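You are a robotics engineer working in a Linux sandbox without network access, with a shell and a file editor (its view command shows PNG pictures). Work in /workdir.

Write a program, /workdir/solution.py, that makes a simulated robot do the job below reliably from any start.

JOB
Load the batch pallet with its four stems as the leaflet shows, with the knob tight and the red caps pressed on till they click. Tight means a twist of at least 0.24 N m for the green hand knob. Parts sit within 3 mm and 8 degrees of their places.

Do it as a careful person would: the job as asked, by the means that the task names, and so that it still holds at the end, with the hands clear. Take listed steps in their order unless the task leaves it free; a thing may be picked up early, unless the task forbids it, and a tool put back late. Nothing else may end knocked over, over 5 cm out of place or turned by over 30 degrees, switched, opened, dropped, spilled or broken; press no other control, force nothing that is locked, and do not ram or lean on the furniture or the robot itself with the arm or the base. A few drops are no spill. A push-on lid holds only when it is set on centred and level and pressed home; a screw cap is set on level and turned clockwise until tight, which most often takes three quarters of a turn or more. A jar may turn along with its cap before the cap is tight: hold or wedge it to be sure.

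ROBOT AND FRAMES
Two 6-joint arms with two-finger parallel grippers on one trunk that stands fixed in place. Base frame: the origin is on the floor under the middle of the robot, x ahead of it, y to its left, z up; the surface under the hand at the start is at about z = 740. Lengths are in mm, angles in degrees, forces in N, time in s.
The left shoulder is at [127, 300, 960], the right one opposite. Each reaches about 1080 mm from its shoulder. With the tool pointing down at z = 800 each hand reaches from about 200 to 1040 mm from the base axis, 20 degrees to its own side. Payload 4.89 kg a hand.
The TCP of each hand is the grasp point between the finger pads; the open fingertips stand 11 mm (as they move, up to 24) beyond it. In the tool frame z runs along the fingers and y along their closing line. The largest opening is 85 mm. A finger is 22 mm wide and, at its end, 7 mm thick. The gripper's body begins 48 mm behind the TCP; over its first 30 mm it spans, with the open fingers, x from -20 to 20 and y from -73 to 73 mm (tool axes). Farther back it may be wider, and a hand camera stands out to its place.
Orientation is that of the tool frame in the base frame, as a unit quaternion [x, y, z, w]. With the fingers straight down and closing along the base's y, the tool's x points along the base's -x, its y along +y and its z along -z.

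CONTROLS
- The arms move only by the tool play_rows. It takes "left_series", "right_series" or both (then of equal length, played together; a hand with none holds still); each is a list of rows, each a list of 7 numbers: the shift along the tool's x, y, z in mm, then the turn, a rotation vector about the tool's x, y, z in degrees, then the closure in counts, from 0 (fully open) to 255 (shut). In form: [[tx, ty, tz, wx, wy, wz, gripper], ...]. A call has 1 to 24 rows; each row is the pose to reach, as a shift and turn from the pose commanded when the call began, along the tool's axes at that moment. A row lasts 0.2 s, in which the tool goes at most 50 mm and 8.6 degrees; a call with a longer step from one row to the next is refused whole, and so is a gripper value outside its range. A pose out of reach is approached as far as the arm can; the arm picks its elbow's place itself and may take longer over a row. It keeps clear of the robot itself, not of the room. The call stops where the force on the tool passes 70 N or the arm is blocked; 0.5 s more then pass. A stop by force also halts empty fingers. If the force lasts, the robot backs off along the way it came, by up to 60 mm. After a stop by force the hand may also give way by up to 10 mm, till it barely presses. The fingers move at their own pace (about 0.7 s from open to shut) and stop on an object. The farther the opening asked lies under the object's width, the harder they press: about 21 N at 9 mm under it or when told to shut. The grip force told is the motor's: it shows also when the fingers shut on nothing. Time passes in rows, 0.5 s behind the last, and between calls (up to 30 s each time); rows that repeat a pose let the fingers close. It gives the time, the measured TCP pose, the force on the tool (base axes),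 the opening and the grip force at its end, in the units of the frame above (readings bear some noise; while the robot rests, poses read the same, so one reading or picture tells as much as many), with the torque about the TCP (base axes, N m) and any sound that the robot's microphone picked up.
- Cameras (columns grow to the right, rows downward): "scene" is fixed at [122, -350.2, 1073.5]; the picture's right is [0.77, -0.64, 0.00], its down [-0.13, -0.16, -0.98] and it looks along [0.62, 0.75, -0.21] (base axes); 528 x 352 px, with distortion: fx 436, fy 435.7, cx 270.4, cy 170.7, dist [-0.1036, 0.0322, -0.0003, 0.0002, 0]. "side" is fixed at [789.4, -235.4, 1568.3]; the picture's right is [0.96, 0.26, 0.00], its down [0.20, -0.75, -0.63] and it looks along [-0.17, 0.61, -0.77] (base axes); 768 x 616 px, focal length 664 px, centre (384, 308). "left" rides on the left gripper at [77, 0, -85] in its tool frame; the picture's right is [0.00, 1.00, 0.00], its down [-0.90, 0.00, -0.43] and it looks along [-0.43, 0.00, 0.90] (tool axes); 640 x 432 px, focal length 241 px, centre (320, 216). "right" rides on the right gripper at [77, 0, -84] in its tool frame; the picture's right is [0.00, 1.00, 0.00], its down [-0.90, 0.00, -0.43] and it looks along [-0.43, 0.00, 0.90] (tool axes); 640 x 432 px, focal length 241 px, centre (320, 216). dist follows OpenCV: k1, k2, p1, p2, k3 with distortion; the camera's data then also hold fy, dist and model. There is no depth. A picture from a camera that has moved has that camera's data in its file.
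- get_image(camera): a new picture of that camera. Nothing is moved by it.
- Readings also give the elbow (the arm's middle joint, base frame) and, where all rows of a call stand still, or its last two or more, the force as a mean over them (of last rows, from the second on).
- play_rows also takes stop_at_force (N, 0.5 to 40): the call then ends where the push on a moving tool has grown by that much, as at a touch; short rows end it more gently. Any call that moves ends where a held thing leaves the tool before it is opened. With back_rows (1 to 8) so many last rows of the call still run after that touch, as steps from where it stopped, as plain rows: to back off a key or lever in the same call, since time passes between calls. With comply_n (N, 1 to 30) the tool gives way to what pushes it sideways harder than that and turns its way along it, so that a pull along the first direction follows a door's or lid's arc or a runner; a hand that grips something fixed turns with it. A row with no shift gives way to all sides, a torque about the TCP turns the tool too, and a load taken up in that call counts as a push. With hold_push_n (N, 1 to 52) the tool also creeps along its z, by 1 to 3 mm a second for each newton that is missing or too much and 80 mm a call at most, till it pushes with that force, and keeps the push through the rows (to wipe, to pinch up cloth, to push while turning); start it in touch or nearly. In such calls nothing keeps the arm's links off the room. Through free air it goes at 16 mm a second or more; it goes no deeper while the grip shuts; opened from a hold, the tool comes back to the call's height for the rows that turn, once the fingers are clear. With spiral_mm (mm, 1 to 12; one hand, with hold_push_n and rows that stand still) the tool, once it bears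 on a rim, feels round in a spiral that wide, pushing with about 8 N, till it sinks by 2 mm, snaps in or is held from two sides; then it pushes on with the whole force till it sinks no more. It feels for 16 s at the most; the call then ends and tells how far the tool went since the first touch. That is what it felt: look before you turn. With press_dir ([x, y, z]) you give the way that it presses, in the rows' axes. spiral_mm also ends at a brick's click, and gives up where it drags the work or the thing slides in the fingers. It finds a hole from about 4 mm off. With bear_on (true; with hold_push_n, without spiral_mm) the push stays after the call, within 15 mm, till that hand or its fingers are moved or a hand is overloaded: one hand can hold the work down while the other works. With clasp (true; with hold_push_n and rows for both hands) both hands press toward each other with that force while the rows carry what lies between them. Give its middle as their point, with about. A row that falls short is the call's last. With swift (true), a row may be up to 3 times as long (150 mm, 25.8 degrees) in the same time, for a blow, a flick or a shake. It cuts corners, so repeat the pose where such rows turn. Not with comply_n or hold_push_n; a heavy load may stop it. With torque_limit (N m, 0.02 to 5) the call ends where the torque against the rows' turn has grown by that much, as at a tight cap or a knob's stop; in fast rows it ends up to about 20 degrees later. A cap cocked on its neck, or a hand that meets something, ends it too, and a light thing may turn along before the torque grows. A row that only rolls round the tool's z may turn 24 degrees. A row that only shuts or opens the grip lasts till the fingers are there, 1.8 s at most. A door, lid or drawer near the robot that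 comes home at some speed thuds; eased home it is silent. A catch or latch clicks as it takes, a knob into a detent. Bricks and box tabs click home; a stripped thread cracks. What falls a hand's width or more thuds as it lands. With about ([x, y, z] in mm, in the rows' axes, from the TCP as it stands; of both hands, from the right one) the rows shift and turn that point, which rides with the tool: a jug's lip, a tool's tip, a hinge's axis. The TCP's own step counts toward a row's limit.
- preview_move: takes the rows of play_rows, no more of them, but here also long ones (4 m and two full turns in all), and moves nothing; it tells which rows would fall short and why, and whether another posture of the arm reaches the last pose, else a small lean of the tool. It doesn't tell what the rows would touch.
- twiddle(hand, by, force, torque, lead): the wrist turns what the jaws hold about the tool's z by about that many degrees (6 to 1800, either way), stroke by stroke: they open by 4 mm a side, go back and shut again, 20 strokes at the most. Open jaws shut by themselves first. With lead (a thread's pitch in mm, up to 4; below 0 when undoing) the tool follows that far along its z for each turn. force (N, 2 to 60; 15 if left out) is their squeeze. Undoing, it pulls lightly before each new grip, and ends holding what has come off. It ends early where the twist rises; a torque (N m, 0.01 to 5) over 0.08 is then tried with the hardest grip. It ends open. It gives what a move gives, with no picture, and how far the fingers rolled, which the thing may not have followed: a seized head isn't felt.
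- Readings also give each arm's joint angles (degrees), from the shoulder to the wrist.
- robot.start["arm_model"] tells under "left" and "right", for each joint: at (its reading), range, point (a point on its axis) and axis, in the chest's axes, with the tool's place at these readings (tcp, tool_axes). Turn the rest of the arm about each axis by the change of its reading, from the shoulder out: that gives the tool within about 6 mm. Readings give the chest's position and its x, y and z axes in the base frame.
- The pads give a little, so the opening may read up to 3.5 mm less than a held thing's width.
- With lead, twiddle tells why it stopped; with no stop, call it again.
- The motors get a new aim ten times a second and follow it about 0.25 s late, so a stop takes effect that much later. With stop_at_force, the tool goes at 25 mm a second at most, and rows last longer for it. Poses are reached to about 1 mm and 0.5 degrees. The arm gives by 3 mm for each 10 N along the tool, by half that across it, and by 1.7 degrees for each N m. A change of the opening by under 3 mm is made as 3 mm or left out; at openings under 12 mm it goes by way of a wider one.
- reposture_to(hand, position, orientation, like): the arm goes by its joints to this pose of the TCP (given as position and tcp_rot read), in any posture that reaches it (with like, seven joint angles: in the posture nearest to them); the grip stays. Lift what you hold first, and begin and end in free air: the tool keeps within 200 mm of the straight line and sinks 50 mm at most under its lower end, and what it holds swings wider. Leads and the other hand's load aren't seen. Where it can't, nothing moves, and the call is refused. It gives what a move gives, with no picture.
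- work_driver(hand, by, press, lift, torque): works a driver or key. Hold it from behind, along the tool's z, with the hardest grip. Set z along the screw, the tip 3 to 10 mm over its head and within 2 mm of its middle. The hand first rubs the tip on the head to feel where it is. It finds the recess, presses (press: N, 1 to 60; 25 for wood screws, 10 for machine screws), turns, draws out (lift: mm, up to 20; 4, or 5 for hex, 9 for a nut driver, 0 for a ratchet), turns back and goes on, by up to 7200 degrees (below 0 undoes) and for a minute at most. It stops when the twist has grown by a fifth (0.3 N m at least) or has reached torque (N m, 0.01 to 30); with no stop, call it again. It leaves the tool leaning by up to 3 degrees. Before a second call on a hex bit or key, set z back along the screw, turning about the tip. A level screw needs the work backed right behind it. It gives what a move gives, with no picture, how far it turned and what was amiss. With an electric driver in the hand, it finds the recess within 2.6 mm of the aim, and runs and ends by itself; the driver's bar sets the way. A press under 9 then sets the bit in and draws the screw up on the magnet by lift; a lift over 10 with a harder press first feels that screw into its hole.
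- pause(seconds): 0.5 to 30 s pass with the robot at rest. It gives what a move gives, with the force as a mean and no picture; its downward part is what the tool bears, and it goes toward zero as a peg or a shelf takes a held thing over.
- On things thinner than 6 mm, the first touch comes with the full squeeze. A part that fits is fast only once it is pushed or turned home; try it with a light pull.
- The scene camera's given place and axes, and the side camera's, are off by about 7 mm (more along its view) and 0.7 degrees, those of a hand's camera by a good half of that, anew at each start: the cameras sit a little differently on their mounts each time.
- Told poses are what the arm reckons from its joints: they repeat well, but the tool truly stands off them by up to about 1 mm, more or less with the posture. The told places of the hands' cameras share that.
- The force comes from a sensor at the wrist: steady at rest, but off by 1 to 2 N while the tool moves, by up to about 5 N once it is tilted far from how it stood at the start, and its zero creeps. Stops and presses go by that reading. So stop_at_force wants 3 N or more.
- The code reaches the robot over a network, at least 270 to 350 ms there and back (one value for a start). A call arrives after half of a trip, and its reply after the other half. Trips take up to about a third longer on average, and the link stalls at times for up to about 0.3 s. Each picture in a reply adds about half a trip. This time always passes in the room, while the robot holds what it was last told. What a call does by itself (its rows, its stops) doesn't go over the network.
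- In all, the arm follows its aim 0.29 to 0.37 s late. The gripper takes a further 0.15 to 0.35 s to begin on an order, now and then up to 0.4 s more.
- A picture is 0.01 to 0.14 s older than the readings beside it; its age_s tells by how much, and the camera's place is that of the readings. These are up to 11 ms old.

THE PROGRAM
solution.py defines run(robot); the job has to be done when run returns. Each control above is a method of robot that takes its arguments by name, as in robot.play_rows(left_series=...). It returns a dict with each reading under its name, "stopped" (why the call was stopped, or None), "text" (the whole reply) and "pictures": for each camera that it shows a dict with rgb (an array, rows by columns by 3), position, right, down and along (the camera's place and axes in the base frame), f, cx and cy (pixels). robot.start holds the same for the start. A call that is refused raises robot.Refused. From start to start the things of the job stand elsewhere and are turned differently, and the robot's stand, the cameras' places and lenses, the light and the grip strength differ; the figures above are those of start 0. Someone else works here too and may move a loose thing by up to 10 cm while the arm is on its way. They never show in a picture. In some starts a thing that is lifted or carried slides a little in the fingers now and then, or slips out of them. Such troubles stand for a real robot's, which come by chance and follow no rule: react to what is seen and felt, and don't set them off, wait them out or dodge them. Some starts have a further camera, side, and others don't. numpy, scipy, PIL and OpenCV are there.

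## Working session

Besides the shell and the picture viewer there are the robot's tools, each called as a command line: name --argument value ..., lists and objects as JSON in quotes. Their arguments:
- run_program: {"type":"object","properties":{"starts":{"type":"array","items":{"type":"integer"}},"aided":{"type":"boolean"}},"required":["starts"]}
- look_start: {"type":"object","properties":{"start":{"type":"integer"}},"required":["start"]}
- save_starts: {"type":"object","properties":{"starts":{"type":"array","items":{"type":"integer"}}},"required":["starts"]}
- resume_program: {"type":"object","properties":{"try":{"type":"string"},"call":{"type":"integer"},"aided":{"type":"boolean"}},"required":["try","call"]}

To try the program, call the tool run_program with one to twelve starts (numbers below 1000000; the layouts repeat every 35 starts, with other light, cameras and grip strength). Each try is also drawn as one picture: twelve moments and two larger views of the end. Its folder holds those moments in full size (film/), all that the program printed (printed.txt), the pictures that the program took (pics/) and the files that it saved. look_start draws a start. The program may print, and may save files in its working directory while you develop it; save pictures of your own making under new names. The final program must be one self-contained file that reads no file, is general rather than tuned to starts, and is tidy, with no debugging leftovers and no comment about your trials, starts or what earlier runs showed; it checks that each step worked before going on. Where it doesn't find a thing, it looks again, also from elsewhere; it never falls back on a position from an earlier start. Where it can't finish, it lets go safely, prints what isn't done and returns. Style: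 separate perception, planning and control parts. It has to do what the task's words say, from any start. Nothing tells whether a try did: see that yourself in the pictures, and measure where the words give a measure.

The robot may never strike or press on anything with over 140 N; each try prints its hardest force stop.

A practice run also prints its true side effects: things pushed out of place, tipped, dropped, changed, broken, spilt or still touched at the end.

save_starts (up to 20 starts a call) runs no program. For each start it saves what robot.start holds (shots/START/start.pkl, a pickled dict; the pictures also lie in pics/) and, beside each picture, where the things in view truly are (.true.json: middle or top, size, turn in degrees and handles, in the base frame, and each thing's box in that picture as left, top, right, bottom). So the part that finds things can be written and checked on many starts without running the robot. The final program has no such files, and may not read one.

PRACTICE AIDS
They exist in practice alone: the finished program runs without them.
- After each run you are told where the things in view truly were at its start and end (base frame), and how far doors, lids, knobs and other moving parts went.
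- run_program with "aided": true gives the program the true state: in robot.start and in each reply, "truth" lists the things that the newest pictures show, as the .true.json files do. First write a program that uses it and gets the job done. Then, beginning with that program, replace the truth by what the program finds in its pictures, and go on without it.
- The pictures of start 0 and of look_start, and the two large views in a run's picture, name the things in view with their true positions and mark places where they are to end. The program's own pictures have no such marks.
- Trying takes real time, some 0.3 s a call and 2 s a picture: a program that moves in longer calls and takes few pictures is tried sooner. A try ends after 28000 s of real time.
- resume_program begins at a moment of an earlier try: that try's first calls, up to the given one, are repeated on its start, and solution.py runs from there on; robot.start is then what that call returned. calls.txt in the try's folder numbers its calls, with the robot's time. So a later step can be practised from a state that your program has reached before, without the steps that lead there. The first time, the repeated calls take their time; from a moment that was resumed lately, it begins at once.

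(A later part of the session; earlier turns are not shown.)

run_program --starts '[35,36,37,40,41,42,43,44,45,46,47,49]'

```text
start 35: the program ran to its end; ended at 861 s after 351 calls; force stops 0; side effects: none; picture: runs/022_start35/film.png
truly, at the start (base frame, mm): round batch pallet middle [765.0, 433.0, 780.0], turned -21.0 degrees; blue stem nest middle [510.0, 389.0, 751.0], turned -147.0 degrees; blasted stem middle [669.0, 37.0, 780.0], turned 41.0 degrees; blue stem nest middle [691.0, 643.0, 751.0], turned 128.0 degrees; blasted stem middle [687.0, 187.0, 780.0], turned 54.0 degrees; blue stem nest middle [572.0, 659.0, 751.0], turned 91.0 degrees; blasted stem middle [901.0, 78.0, 780.0], turned -55.0 degrees; blue stem nest middle [789.0, 761.0, 751.0], turned -170.0 degrees; blasted stem middle [612.0, 10.0, 780.0], turned -103.0 degrees; black clamp disc middle [812.0, 628.0, 750.0], turned -101.0 degrees; thick brass washer middle [598.0, 463.0, 744.0], turned -37.0 degrees; yellow batch peg middle [605.0, 247.0, 758.0], turned 11.0 degrees; red masking cap middle [585.0, 292.0, 748.0], turned 102.0 degrees; red masking cap middle [523.0, 463.0, 748.0], turned 35.0 degrees; red masking cap middle [885.0, 273.0, 748.0], turned 66.0 degrees; red masking cap middle [911.0, 123.0, 748.0], turned -18.0 degrees
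truly, at the end (base frame, mm): round batch pallet middle [765.0, 433.0, 780.0], turned -21.0 degrees; blue stem nest middle [785.0, 484.0, 765.0], turned -111.0 degrees; blasted stem middle [714.0, 453.0, 806.0], turned -21.0 degrees; blue stem nest middle [817.0, 413.0, 765.0], turned 159.0 degrees; blasted stem middle [816.0, 413.0, 806.0], turned -21.0 degrees; blue stem nest middle [714.0, 453.0, 765.0], turned -21.0 degrees; blasted stem middle [785.0, 484.0, 806.0], turned 69.0 degrees; blue stem nest middle [745.0, 382.0, 765.0], turned -111.0 degrees; blasted stem middle [745.0, 382.0, 806.0], turned -112.0 degrees; black clamp disc middle [765.0, 433.0, 788.0], turned -102.0 degrees; thick brass washer middle [765.0, 433.0, 802.0], turned -39.0 degrees; yellow batch peg middle [793.0, 371.0, 766.0], turned 110.0 degrees; red masking cap middle [785.0, 484.0, 842.0], turned -150.0 degrees; red masking cap middle [714.0, 453.0, 842.0], turned 76.0 degrees; red masking cap middle [816.0, 413.0, 842.0], turned 65.0 degrees; red masking cap middle [745.0, 382.0, 842.0], turned -4.0 degrees
The pallet is loaded.

start 36: the program ran to its end; ended at 924 s after 376 calls; force stops 0; side effects: none; picture: runs/022_start36/film.png
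truly, at the start (base frame, mm): round batch pallet middle [535.0, 414.0, 780.0], turned -110.0 degrees; blue stem nest middle [527.0, 742.0, 751.0], turned -92.0 degrees; blasted stem middle [694.0, 309.0, 780.0], turned -30.0 degrees; blue stem nest middle [812.0, 603.0, 751.0], turned -170.0 degrees; blasted stem middle [575.0, 165.0, 780.0], turned -122.0 degrees; blue stem nest middle [554.0, 634.0, 751.0], turned -139.0 degrees; blasted stem middle [552.0, 219.0, 780.0], turned -73.0 degrees; blue stem nest middle [598.0, 706.0, 751.0], turned 1.0 degrees; blasted stem middle [476.0, 231.0, 780.0], turned -163.0 degrees; black clamp disc middle [680.0, 590.0, 750.0], turned -90.0 degrees; thick brass washer middle [543.0, 556.0, 744.0], turned 119.0 degrees; yellow batch peg middle [385.0, 64.0, 758.0], turned -127.0 degrees; red masking cap middle [333.0, 281.0, 748.0], turned 58.0 degrees; red masking cap middle [704.0, 475.0, 748.0], turned 114.0 degrees; red masking cap middle [731.0, 40.0, 748.0], turned -20.0 degrees; red masking cap middle [796.0, 59.0, 748.0], turned -92.0 degrees
truly, at the end (base frame, mm): round batch pallet middle [535.0, 414.0, 780.0], turned -110.0 degrees; blue stem nest middle [554.0, 466.0, 765.0], turned -110.0 degrees; blasted stem middle [516.0, 362.0, 806.0], turned 72.0 degrees; blue stem nest middle [483.0, 433.0, 765.0], turned -20.0 degrees; blasted stem middle [483.0, 433.0, 806.0], turned 160.0 degrees; blue stem nest middle [516.0, 362.0, 765.0], turned -109.0 degrees; blasted stem middle [553.0, 466.0, 806.0], turned 70.0 degrees; blue stem nest middle [587.0, 395.0, 765.0], turned -20.0 degrees; blasted stem middle [586.0, 395.0, 806.0], turned 160.0 degrees; black clamp disc middle [535.0, 414.0, 788.0], turned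 -86.0 degrees; thick brass washer middle [535.0, 414.0, 802.0], turned 118.0 degrees; yellow batch peg middle [473.0, 385.0, 766.0], turned -118.0 degrees; red masking cap middle [586.0, 395.0, 842.0], turned 47.0 degrees; red masking cap middle [517.0, 362.0, 842.0], turned 159.0 degrees; red masking cap middle [553.0, 465.0, 842.0], turned -15.0 degrees; red masking cap middle [483.0, 433.0, 842.0], turned -146.0 degrees
The pallet is loaded.

start 37: the program ran to its end; ended at 873 s after 344 calls; force stops 0; side effects: none; picture: runs/022_start37/film.png
truly, at the start (base frame, mm): round batch pallet middle [679.0, 395.0, 780.0], turned -105.0 degrees; blue stem nest middle [380.0, 449.0, 751.0], turned -95.0 degrees; blasted stem middle [520.0, 84.0, 780.0], turned 52.0 degrees; blue stem nest middle [633.0, 623.0, 751.0], turned -79.0 degrees; blasted stem middle [538.0, 488.0, 780.0], turned -108.0 degrees; blue stem nest middle [462.0, 456.0, 751.0], turned -122.0 degrees; blasted stem middle [791.0, 146.0, 780.0], turned 52.0 degrees; blue stem nest middle [504.0, 685.0, 751.0], turned -144.0 degrees; blasted stem middle [482.0, 300.0, 780.0], turned -129.0 degrees; black clamp disc middle [739.0, 578.0, 750.0], turned 158.0 degrees; thick brass washer middle [569.0, 642.0, 744.0], turned 37.0 degrees; yellow batch peg middle [515.0, 150.0, 758.0], turned -4.0 degrees; red masking cap middle [837.0, 52.0, 748.0], turned -147.0 degrees; red masking cap middle [409.0, 321.0, 748.0], turned -150.0 degrees; red masking cap middle [524.0, 324.0, 748.0], turned -105.0 degrees; red masking cap middle [564.0, 235.0, 748.0], turned -100.0 degrees
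truly, at the end (base frame, mm): round batch pallet middle [679.0, 395.0, 780.0], turned -105.0 degrees; blue stem nest middle [694.0, 448.0, 765.0], turned -105.0 degrees; blasted stem middle [626.0, 410.0, 806.0], turned -14.0 degrees; blue stem nest middle [732.0, 381.0, 765.0], turned -15.0 degrees; blasted stem middle [665.0, 342.0, 806.0], turned -105.0 degrees; blue stem nest middle [665.0, 342.0, 765.0], turned -105.0 degrees; blasted stem middle [694.0, 448.0, 806.0], turned 75.0 degrees; blue stem nest middle [626.0, 410.0, 765.0], turned 165.0 degrees; blasted stem middle [732.0, 381.0, 806.0], turned 165.0 degrees; black clamp disc middle [679.0, 395.0, 788.0], turned 163.0 degrees; thick brass washer middle [679.0, 396.0, 802.0], turned 40.0 degrees; yellow batch peg middle [620.0, 361.0, 766.0], turned 10.0 degrees; red masking cap middle [627.0, 410.0, 842.0], turned -36.0 degrees; red masking cap middle [694.0, 448.0, 842.0], turned -125.0 degrees; red masking cap middle [665.0, 342.0, 842.0], turned -80.0 degrees; red masking cap middle [732.0, 381.0, 842.0], turned -140.0 degrees
The pallet is loaded.

start 40: the program ran to its end; ended at 1090 s after 437 calls; force stops 0; side effects: none; picture: runs/022_start40/film.png
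truly, at the start (base frame, mm): round batch pallet middle [598.0, 433.0, 780.0], turned -92.0 degrees; blue stem nest middle [606.0, 761.0, 751.0], turned -62.0 degrees; blasted stem middle [553.0, 150.0, 780.0], turned 105.0 degrees; blue stem nest middle [647.0, 581.0, 751.0], turned -21.0 degrees; blasted stem middle [639.0, 300.0, 780.0], turned -46.0 degrees; blue stem nest middle [691.0, 706.0, 751.0], turned -19.0 degrees; blasted stem middle [746.0, 33.0, 780.0], turned -96.0 degrees; blue stem nest middle [721.0, 566.0, 751.0], turned -98.0 degrees; blasted stem middle [742.0, 202.0, 780.0], turned 120.0 degrees; black clamp disc middle [465.0, 279.0, 750.0], turned 13.0 degrees; thick brass washer middle [717.0, 399.0, 744.0], turned 88.0 degrees; yellow batch peg middle [567.0, 206.0, 758.0], turned 128.0 degrees; red masking cap middle [687.0, 49.0, 748.0], turned -10.0 degrees; red masking cap middle [335.0, 154.0, 748.0], turned -68.0 degrees; red masking cap middle [611.0, 24.0, 748.0], turned 131.0 degrees; red masking cap middle [486.0, 90.0, 748.0], turned 134.0 degrees
truly, at the end (base frame, mm): round batch pallet middle [598.0, 433.0, 780.0], turned -92.0 degrees; blue stem nest middle [543.0, 436.0, 765.0], turned -2.0 degrees; blasted stem middle [600.0, 488.0, 806.0], turned -93.0 degrees; blue stem nest middle [596.0, 378.0, 765.0], turned 88.0 degrees; blasted stem middle [596.0, 379.0, 806.0], turned 87.0 degrees; blue stem nest middle [600.0, 488.0, 765.0], turned 88.0 degrees; blasted stem middle [543.0, 436.0, 806.0], turned 177.0 degrees; blue stem nest middle [653.0, 431.0, 765.0], turned 178.0 degrees; blasted stem middle [653.0, 431.0, 806.0], turned 179.0 degrees; black clamp disc middle [598.0, 433.0, 788.0], turned 36.0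 degrees; thick brass washer middle [598.0, 434.0, 802.0], turned 106.0 degrees; yellow batch peg middle [548.0, 387.0, 766.0], turned 155.0 degrees; red masking cap middle [600.0, 488.0, 842.0], turned 16.0 degrees; red masking cap middle [653.0, 431.0, 842.0], turned -49.0 degrees; red masking cap middle [543.0, 436.0, 842.0], turned 65.0 degrees; red masking cap middle [596.0, 379.0, 842.0], turned 157.0 degrees
Looking again: the part slipped out of the fingers.
Looking again: the stem didn't go into its seat.
Looking again: the stem didn't go into its seat.
The pallet is loaded.

start 41: the program ran to its end; ended at 911 s after 347 calls; force stops 0; side effects: none; picture: runs/022_start41/film.png
truly, at the start (base frame, mm): round batch pallet middle [693.0, 411.0, 780.0], turned -112.0 degrees; blue stem nest middle [481.0, 661.0, 751.0], turned -134.0 degrees; blasted stem middle [760.0, 85.0, 780.0], turned -25.0 degrees; blue stem nest middle [504.0, 551.0, 751.0], turned -110.0 degrees; blasted stem middle [625.0, 0.0, 780.0], turned -106.0 degrees; blue stem nest middle [727.0, 563.0, 751.0], turned 15.0 degrees; blasted stem middle [806.0, 125.0, 780.0], turned 58.0 degrees; blue stem nest middle [589.0, 664.0, 751.0], turned -32.0 degrees; blasted stem middle [593.0, 87.0, 780.0], turned 119.0 degrees; black clamp disc middle [801.0, 699.0, 750.0], turned 136.0 degrees; thick brass washer middle [672.0, 655.0, 744.0], turned 66.0 degrees; yellow batch peg middle [593.0, 208.0, 758.0], turned 21.0 degrees; red masking cap middle [662.0, 600.0, 748.0], turned -53.0 degrees; red masking cap middle [621.0, 558.0, 748.0], turned 32.0 degrees; red masking cap middle [519.0, 252.0, 748.0], turned 100.0 degrees; red masking cap middle [520.0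, 123.0, 748.0], turned -96.0 degrees
truly, at the end (base frame, mm): round batch pallet middle [693.0, 411.0, 780.0], turned -112.0 degrees; blue stem nest middle [643.0, 432.0, 765.0], turned 158.0 degrees; blasted stem middle [744.0, 389.0, 806.0], turned -22.0 degrees; blue stem nest middle [744.0, 389.0, 765.0], turned 158.0 degrees; blasted stem middle [643.0, 432.0, 806.0], turned 158.0 degrees; blue stem nest middle [672.0, 360.0, 765.0], turned 68.0 degrees; blasted stem middle [672.0, 360.0, 806.0], turned 68.0 degrees; blue stem nest middle [715.0, 461.0, 765.0], turned 68.0 degrees; blasted stem middle [715.0, 461.0, 806.0], turned -112.0 degrees; black clamp disc middle [694.0, 411.0, 788.0], turned 138.0 degrees; thick brass washer middle [693.0, 411.0, 802.0], turned 59.0 degrees; yellow batch peg middle [630.0, 384.0, 766.0], turned 29.0 degrees; red masking cap middle [744.0, 389.0, 842.0], turned -46.0 degrees; red masking cap middle [672.0, 360.0, 842.0], turned 44.0 degrees; red masking cap middle [715.0, 461.0, 842.0], turned 44.0 degrees; red masking cap middle [643.0, 432.0, 842.0], turned -68.0 degrees
The pallet is loaded.

start 42: the program ran to its end; ended at 852 s after 347 calls; force stops 0; side effects: none; picture: runs/022_start42/film.png
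truly, at the start (base frame, mm): round batch pallet middle [685.0, 403.0, 780.0], turned -113.0 degrees; blue stem nest middle [576.0, 552.0, 751.0], turned -84.0 degrees; blasted stem middle [551.0, 233.0, 780.0], turned 24.0 degrees; blue stem nest middle [422.0, 562.0, 751.0], turned -36.0 degrees; blasted stem middle [445.0, 415.0, 780.0], turned 169.0 degrees; blue stem nest middle [502.0, 461.0, 751.0], turned 173.0 degrees; blasted stem middle [724.0, 86.0, 780.0], turned 65.0 degrees; blue stem nest middle [734.0, 600.0, 751.0], turned 130.0 degrees; blasted stem middle [801.0, 105.0, 780.0], turned 19.0 degrees; black clamp disc middle [744.0, 809.0, 750.0], turned 167.0 degrees; thick brass washer middle [520.0, 760.0, 744.0], turned 157.0 degrees; yellow batch peg middle [382.0, 195.0, 758.0], turned -16.0 degrees; red masking cap middle [514.0, 392.0, 748.0], turned -14.0 degrees; red masking cap middle [494.0, 292.0, 748.0], turned -118.0 degrees; red masking cap middle [525.0, -19.0, 748.0], turned -114.0 degrees; red masking cap middle [590.0, 144.0, 748.0], turned 27.0 degrees
truly, at the end (base frame, mm): round batch pallet middle [685.0, 403.0, 780.0], turned -113.0 degrees; blue stem nest middle [663.0, 352.0, 765.0], turned -113.0 degrees; blasted stem middle [663.0, 353.0, 806.0], turned 68.0 degrees; blue stem nest middle [634.0, 425.0, 765.0], turned -23.0 degrees; blasted stem middle [736.0, 381.0, 806.0], turned 158.0 degrees; blue stem nest middle [736.0, 381.0, 765.0], turned 157.0 degrees; blasted stem middle [706.0, 453.0, 806.0], turned 67.0 degrees; blue stem nest middle [706.0, 453.0, 765.0], turned -113.0 degrees; blasted stem middle [635.0, 425.0, 806.0], turned -24.0 degrees; black clamp disc middle [685.0, 403.0, 788.0], turned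 165.0 degrees; thick brass washer middle [685.0, 403.0, 802.0], turned 152.0 degrees; yellow batch peg middle [622.0, 377.0, 766.0], turned -9.0 degrees; red masking cap middle [663.0, 353.0, 842.0], turned -62.0 degrees; red masking cap middle [736.0, 381.0, 842.0], turned -96.0 degrees; red masking cap middle [635.0, 424.0, 842.0], turned 108.0 degrees; red masking cap middle [706.0, 453.0, 842.0], turned 57.0 degrees
The pallet is loaded.

start 43: the program ran to its end; ended at 891 s after 356 calls; force stops 0; side effects: none; picture: runs/022_start43/film.png
truly, at the start (base frame, mm): round batch pallet middle [620.0, 443.0, 780.0], turned 167.0 degrees; blue stem nest middle [458.0, 771.0, 751.0], turned -97.0 degrees; blasted stem middle [499.0, 133.0, 780.0], turned 35.0 degrees; blue stem nest middle [754.0, 730.0, 751.0], turned -15.0 degrees; blasted stem middle [556.0, 297.0, 780.0], turned 160.0 degrees; blue stem nest middle [384.0, 406.0, 751.0], turned -120.0 degrees; blasted stem middle [764.0, 223.0, 780.0], turned 77.0 degrees; blue stem nest middle [565.0, 632.0, 751.0], turned 20.0 degrees; blasted stem middle [488.0, 186.0, 780.0], turned 136.0 degrees; black clamp disc middle [689.0, 608.0, 750.0], turned -98.0 degrees; thick brass washer middle [453.0, 611.0, 744.0], turned 96.0 degrees; yellow batch peg middle [747.0, 342.0, 758.0], turned 111.0 degrees; red masking cap middle [515.0, 646.0, 748.0], turned 3.0 degrees; red masking cap middle [507.0, 293.0, 748.0], turned 127.0 degrees; red masking cap middle [705.0, 88.0, 748.0], turned -104.0 degrees; red masking cap middle [487.0, 249.0, 748.0], turned 1.0 degrees
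truly, at the end (base frame, mm): round batch pallet middle [620.0, 443.0, 780.0], turned 167.0 degrees; blue stem nest middle [632.0, 497.0, 765.0], turned -103.0 degrees; blasted stem middle [632.0, 496.0, 806.0], turned 77.0 degrees; blue stem nest middle [674.0, 431.0, 765.0], turned -12.0 degrees; blasted stem middle [566.0, 456.0, 806.0], turned 167.0 degrees; blue stem nest middle [608.0, 389.0, 765.0], turned -103.0 degrees; blasted stem middle [608.0, 389.0, 806.0], turned 77.0 degrees; blue stem nest middle [566.0, 455.0, 765.0], turned -13.0 degrees; blasted stem middle [673.0, 431.0, 806.0], turned 168.0 degrees; black clamp disc middle [620.0, 443.0, 788.0], turned -85.0 degrees; thick brass washer middle [619.0, 443.0, 802.0], turned 101.0 degrees; yellow batch peg middle [583.0, 501.0, 766.0], turned 38.0 degrees; red masking cap middle [608.0, 389.0, 842.0], turned 28.0 degrees; red masking cap middle [566.0, 455.0, 842.0], turned 114.0 degrees; red masking cap middle [632.0, 496.0, 842.0], turned -68.0 degrees; red masking cap middle [673.0, 431.0, 842.0], turned 19.0 degrees
Looking again: the part slipped out of the fingers.
The pallet is loaded.

start 44: the program ran to its end; ended at 937 s after 368 calls; force stops 0; side effects: none; picture: runs/022_start44/film.png
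truly, at the start (base frame, mm): round batch pallet middle [695.0, 396.0, 780.0], turned -98.0 degrees; blue stem nest middle [687.0, 646.0, 751.0], turned -165.0 degrees; blasted stem middle [508.0, 400.0, 780.0], turned -88.0 degrees; blue stem nest middle [705.0, 585.0, 751.0], turned 174.0 degrees; blasted stem middle [904.0, 192.0, 780.0], turned -168.0 degrees; blue stem nest middle [409.0, 395.0, 751.0], turned 178.0 degrees; blasted stem middle [584.0, 223.0, 780.0], turned 74.0 degrees; blue stem nest middle [445.0, 628.0, 751.0], turned -163.0 degrees; blasted stem middle [574.0, 119.0, 780.0], turned 41.0 degrees; black clamp disc middle [546.0, 587.0, 750.0], turned 7.0 degrees; thick brass washer middle [769.0, 624.0, 744.0], turned 5.0 degrees; yellow batch peg middle [544.0, 373.0, 758.0], turned -128.0 degrees; red masking cap middle [532.0, 72.0, 748.0], turned 72.0 degrees; red masking cap middle [509.0, 286.0, 748.0], turned 0.0 degrees; red masking cap middle [621.0, 208.0, 748.0], turned -92.0 degrees; red masking cap middle [517.0, 183.0, 748.0], turned -21.0 degrees
truly, at the end (base frame, mm): round batch pallet middle [695.0, 396.0, 780.0], turned -98.0 degrees; blue stem nest middle [749.0, 389.0, 765.0], turned 172.0 degrees; blasted stem middle [687.0, 341.0, 806.0], turned -97.0 degrees; blue stem nest middle [687.0, 341.0, 765.0], turned -98.0 degrees; blasted stem middle [702.0, 450.0, 806.0], turned -98.0 degrees; blue stem nest middle [702.0, 450.0, 765.0], turned -98.0 degrees; blasted stem middle [749.0, 389.0, 806.0], turned -9.0 degrees; blue stem nest middle [640.0, 403.0, 765.0], turned 172.0 degrees; blasted stem middle [640.0, 403.0, 806.0], turned -7.0 degrees; black clamp disc middle [695.0, 396.0, 788.0], turned 22.0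 degrees; thick brass washer middle [695.0, 396.0, 802.0], turned 14.0 degrees; yellow batch peg middle [641.0, 355.0, 766.0], turned -105.0 degrees; red masking cap middle [641.0, 403.0, 842.0], turned 99.0 degrees; red masking cap middle [749.0, 389.0, 842.0], turned -39.0 degrees; red masking cap middle [687.0, 342.0, 842.0], turned -141.0 degrees; red masking cap middle [702.0, 450.0, 842.0], turned 6.0 degrees
Looking again: the fingers got no proper hold of the knob.
Looking again: a part is no longer where it was.
The pallet is loaded.

start 45: the program ran to its end; ended at 856 s after 341 calls; force stops 0; side effects: none; picture: runs/022_start45/film.png
truly, at the start (base frame, mm): round batch pallet middle [603.0, 494.0, 780.0], turned 2.0 degrees; blue stem nest middle [455.0, 725.0, 751.0], turned -2.0 degrees; blasted stem middle [450.0, 92.0, 780.0], turned 142.0 degrees; blue stem nest middle [544.0, 632.0, 751.0], turned 32.0 degrees; blasted stem middle [472.0, 425.0, 780.0], turned 160.0 degrees; blue stem nest middle [421.0, 470.0, 751.0], turned -75.0 degrees; blasted stem middle [527.0, 123.0, 780.0], turned -33.0 degrees; blue stem nest middle [620.0, 904.0, 751.0], turned 32.0 degrees; blasted stem middle [678.0, 190.0, 780.0], turned 56.0 degrees; black clamp disc middle [717.0, 859.0, 750.0], turned 162.0 degrees; thick brass washer middle [554.0, 774.0, 744.0], turned 60.0 degrees; yellow batch peg middle [435.0, 325.0, 758.0], turned 149.0 degrees; red masking cap middle [740.0, 326.0, 748.0], turned -45.0 degrees; red masking cap middle [562.0, 324.0, 748.0], turned -108.0 degrees; red masking cap middle [355.0, 300.0, 748.0], turned -7.0 degrees; red masking cap middle [467.0, 203.0, 748.0], turned -136.0 degrees
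truly, at the end (base frame, mm): round batch pallet middle [603.0, 494.0, 780.0], turned 2.0 degrees; blue stem nest middle [548.0, 492.0, 765.0], turned 2.0 degrees; blasted stem middle [604.0, 438.0, 806.0], turned -89.0 degrees; blue stem nest middle [658.0, 495.0, 765.0], turned 2.0 degrees; blasted stem middle [658.0, 495.0, 806.0], turned -177.0 degrees; blue stem nest middle [602.0, 549.0, 765.0], turned 91.0 degrees; blasted stem middle [548.0, 492.0, 806.0], turned 1.0 degrees; blue stem nest middle [604.0, 438.0, 765.0], turned 91.0 degrees; blasted stem middle [602.0, 549.0, 806.0], turned 91.0 degrees; black clamp disc middle [603.0, 494.0, 788.0], turned -176.0 degrees; thick brass washer middle [602.0, 494.0, 802.0], turned 80.0 degrees; yellow batch peg middle [653.0, 447.0, 766.0], turned -90.0 degrees; red masking cap middle [602.0, 549.0, 842.0], turned -23.0 degrees; red masking cap middle [658.0, 495.0, 842.0], turned -95.0 degrees; red masking cap middle [549.0, 492.0, 842.0], turned -63.0 degrees; red masking cap middle [604.0, 439.0, 842.0], turned 175.0 degrees
The pallet is loaded.

start 46: the program ran to its end; ended at 899 s after 348 calls; force stops 0; side effects: none; picture: runs/022_start46/film.png
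truly, at the start (base frame, mm): round batch pallet middle [691.0, 376.0, 780.0], turned -86.0 degrees; blue stem nest middle [573.0, 561.0, 751.0], turned 16.0 degrees; blasted stem middle [609.0, 249.0, 780.0], turned -104.0 degrees; blue stem nest middle [440.0, 660.0, 751.0], turned -172.0 degrees; blasted stem middle [514.0, 179.0, 780.0], turned 37.0 degrees; blue stem nest middle [731.0, 505.0, 751.0], turned -82.0 degrees; blasted stem middle [441.0, 111.0, 780.0], turned 10.0 degrees; blue stem nest middle [654.0, 537.0, 751.0], turned 75.0 degrees; blasted stem middle [670.0, 8.0, 780.0], turned -169.0 degrees; black clamp disc middle [469.0, 426.0, 750.0], turned -60.0 degrees; thick brass washer middle [731.0, 766.0, 744.0], turned -107.0 degrees; yellow batch peg middle [553.0, 10.0, 758.0], turned 52.0 degrees; red masking cap middle [527.0, 248.0, 748.0], turned 70.0 degrees; red masking cap middle [844.0, 152.0, 748.0], turned 137.0 degrees; red masking cap middle [531.0, 300.0, 748.0], turned 48.0 degrees; red masking cap middle [402.0, 334.0, 748.0], turned 94.0 degrees
truly, at the end (base frame, mm): round batch pallet middle [691.0, 376.0, 780.0], turned -86.0 degrees; blue stem nest middle [687.0, 431.0, 765.0], turned 94.0 degrees; blasted stem middle [694.0, 321.0, 806.0], turned -86.0 degrees; blue stem nest middle [636.0, 372.0, 765.0], turned -176.0 degrees; blasted stem middle [745.0, 380.0, 806.0], turned 4.0 degrees; blue stem nest middle [695.0, 321.0, 765.0], turned -86.0 degrees; blasted stem middle [687.0, 431.0, 806.0], turned 94.0 degrees; blue stem nest middle [745.0, 380.0, 765.0], turned 4.0 degrees; blasted stem middle [636.0, 373.0, 806.0], turned -176.0 degrees; black clamp disc middle [691.0, 376.0, 788.0], turned -36.0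 degrees; thick brass washer middle [690.0, 376.0, 802.0], turned -86.0 degrees; yellow batch peg middle [646.0, 324.0, 766.0], turned 86.0 degrees; red masking cap middle [745.0, 380.0, 842.0], turned 80.0 degrees; red masking cap middle [687.0, 431.0, 842.0], turned 150.0 degrees; red masking cap middle [694.0, 321.0, 842.0], turned -79.0 degrees; red masking cap middle [636.0, 373.0, 842.0], turned 134.0 degrees
The pallet is loaded.

start 47: the program ran to its end; ended at 857 s after 338 calls; force stops 0; side effects: none; picture: runs/022_start47/film.png
truly, at the start (base frame, mm): round batch pallet middle [713.0, 411.0, 780.0], turned -89.0 degrees; blue stem nest middle [584.0, 335.0, 751.0], turned -83.0 degrees; blasted stem middle [588.0, 78.0, 780.0], turned -25.0 degrees; blue stem nest middle [748.0, 691.0, 751.0], turned 100.0 degrees; blasted stem middle [490.0, 179.0, 780.0], turned 26.0 degrees; blue stem nest middle [446.0, 524.0, 751.0], turned 126.0 degrees; blasted stem middle [492.0, 379.0, 780.0], turned 37.0 degrees; blue stem nest middle [821.0, 716.0, 751.0], turned 113.0 degrees; blasted stem middle [906.0, 158.0, 780.0], turned -164.0 degrees; black clamp disc middle [768.0, 580.0, 750.0], turned -78.0 degrees; thick brass washer middle [625.0, 734.0, 744.0], turned -38.0 degrees; yellow batch peg middle [672.0, 141.0, 758.0], turned -86.0 degrees; red masking cap middle [621.0, 569.0, 748.0], turned 160.0 degrees; red masking cap middle [630.0, 171.0, 748.0], turned -35.0 degrees; red masking cap middle [772.0, 98.0, 748.0], turned -33.0 degrees; red masking cap middle [675.0, 217.0, 748.0], turned -60.0 degrees
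truly, at the end (base frame, mm): round batch pallet middle [713.0, 411.0, 780.0], turned -89.0 degrees; blue stem nest middle [714.0, 356.0, 765.0], turned -89.0 degrees; blasted stem middle [658.0, 410.0, 806.0], turned 2.0 degrees; blue stem nest middle [768.0, 412.0, 765.0], turned 1.0 degrees; blasted stem middle [712.0, 466.0, 806.0], turned 91.0 degrees; blue stem nest middle [712.0, 466.0, 765.0], turned -89.0 degrees; blasted stem middle [714.0, 356.0, 806.0], turned 91.0 degrees; blue stem nest middle [658.0, 410.0, 765.0], turned -179.0 degrees; blasted stem middle [768.0, 411.0, 806.0], turned -179.0 degrees; black clamp disc middle [713.0, 411.0, 788.0], turned -57.0 degrees; thick brass washer middle [713.0, 411.0, 802.0], turned -18.0 degrees; yellow batch peg middle [666.0, 362.0, 766.0], turned -55.0 degrees; red masking cap middle [714.0, 356.0, 842.0], turned 110.0 degrees; red masking cap middle [712.0, 466.0, 842.0], turned -13.0 degrees; red masking cap middle [658.0, 410.0, 842.0], turned -12.0 degrees; red masking cap middle [768.0, 411.0, 842.0], turned -40.0 degrees
The pallet is loaded.

start 49: the program ran to its end; ended at 1170 s after 443 calls; force stops 0; side effects: bp cap0 is still touched; picture: runs/022_start49/film.png
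truly, at the start (base frame, mm): round batch pallet middle [455.0, 386.0, 780.0], turned 19.0 degrees; blue stem nest middle [762.0, 313.0, 751.0], turned -28.0 degrees; blasted stem middle [490.0, 87.0, 780.0], turned 88.0 degrees; blue stem nest middle [526.0, 631.0, 751.0], turned -34.0 degrees; blasted stem middle [592.0, 73.0, 780.0], turned 132.0 degrees; blue stem nest middle [614.0, 442.0, 751.0], turned 23.0 degrees; blasted stem middle [765.0, 439.0, 780.0], turned -52.0 degrees; blue stem nest middle [792.0, 691.0, 751.0], turned -101.0 degrees; blasted stem middle [593.0, 313.0, 780.0], turned -5.0 degrees; black clamp disc middle [648.0, 648.0, 750.0], turned -72.0 degrees; thick brass washer middle [690.0, 756.0, 744.0], turned 68.0 degrees; yellow batch peg middle [489.0, 220.0, 758.0], turned 32.0 degrees; red masking cap middle [751.0, 113.0, 748.0], turned 34.0 degrees; red masking cap middle [738.0, 385.0, 748.0], turned 76.0 degrees; red masking cap middle [567.0, 183.0, 748.0], turned -153.0 degrees; red masking cap middle [637.0, 330.0, 748.0], turned -119.0 degrees
truly, at the end (base frame, mm): round batch pallet middle [455.0, 387.0, 780.0], turned 19.0 degrees; blue stem nest middle [402.0, 368.0, 765.0], turned 19.0 degrees; blasted stem middle [436.0, 438.0, 806.0], turned -69.0 degrees; blue stem nest middle [436.0, 438.0, 765.0], turned -70.0 degrees; blasted stem middle [473.0, 335.0, 806.0], turned 109.0 degrees; blue stem nest middle [506.0, 405.0, 765.0], turned 19.0 degrees; blasted stem middle [403.0, 368.0, 806.0], turned 19.0 degrees; blue stem nest middle [473.0, 335.0, 765.0], turned 109.0 degrees; blasted stem middle [506.0, 405.0, 806.0], turned 19.0 degrees; black clamp disc middle [455.0, 386.0, 788.0], turned -103.0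 degrees; thick brass washer middle [455.0, 387.0, 802.0], turned 36.0 degrees; yellow batch peg middle [489.0, 220.0, 758.0], turned 32.0 degrees; red masking cap middle [451.0, 366.0, 926.0], turned 82.0 degrees; red masking cap middle [403.0, 368.0, 842.0], turned 114.0 degrees; red masking cap middle [436.0, 438.0, 842.0], turned -131.0 degrees; red masking cap middle [506.0, 405.0, 842.0], turned -170.0 degrees
Looking again: the part slipped out of the fingers.
Looking again: there is no room to take the cap.
Looking again: the cap didn't go into its seat.
Looking again: the cap didn't go into its seat.
Looking again: there is no room to set the cap down.
Looking again: there is no room to set the cap down.
Looking again: there is no room to set the cap down.
Looking again: there is no room to set the cap down.
Looking again: there is no room to set the cap down.
Stopped: there is no room to set the cap down.
The hand stays where it is: there is no room to set the cap down.
Not done: 1 x cap, 1 x peg
```

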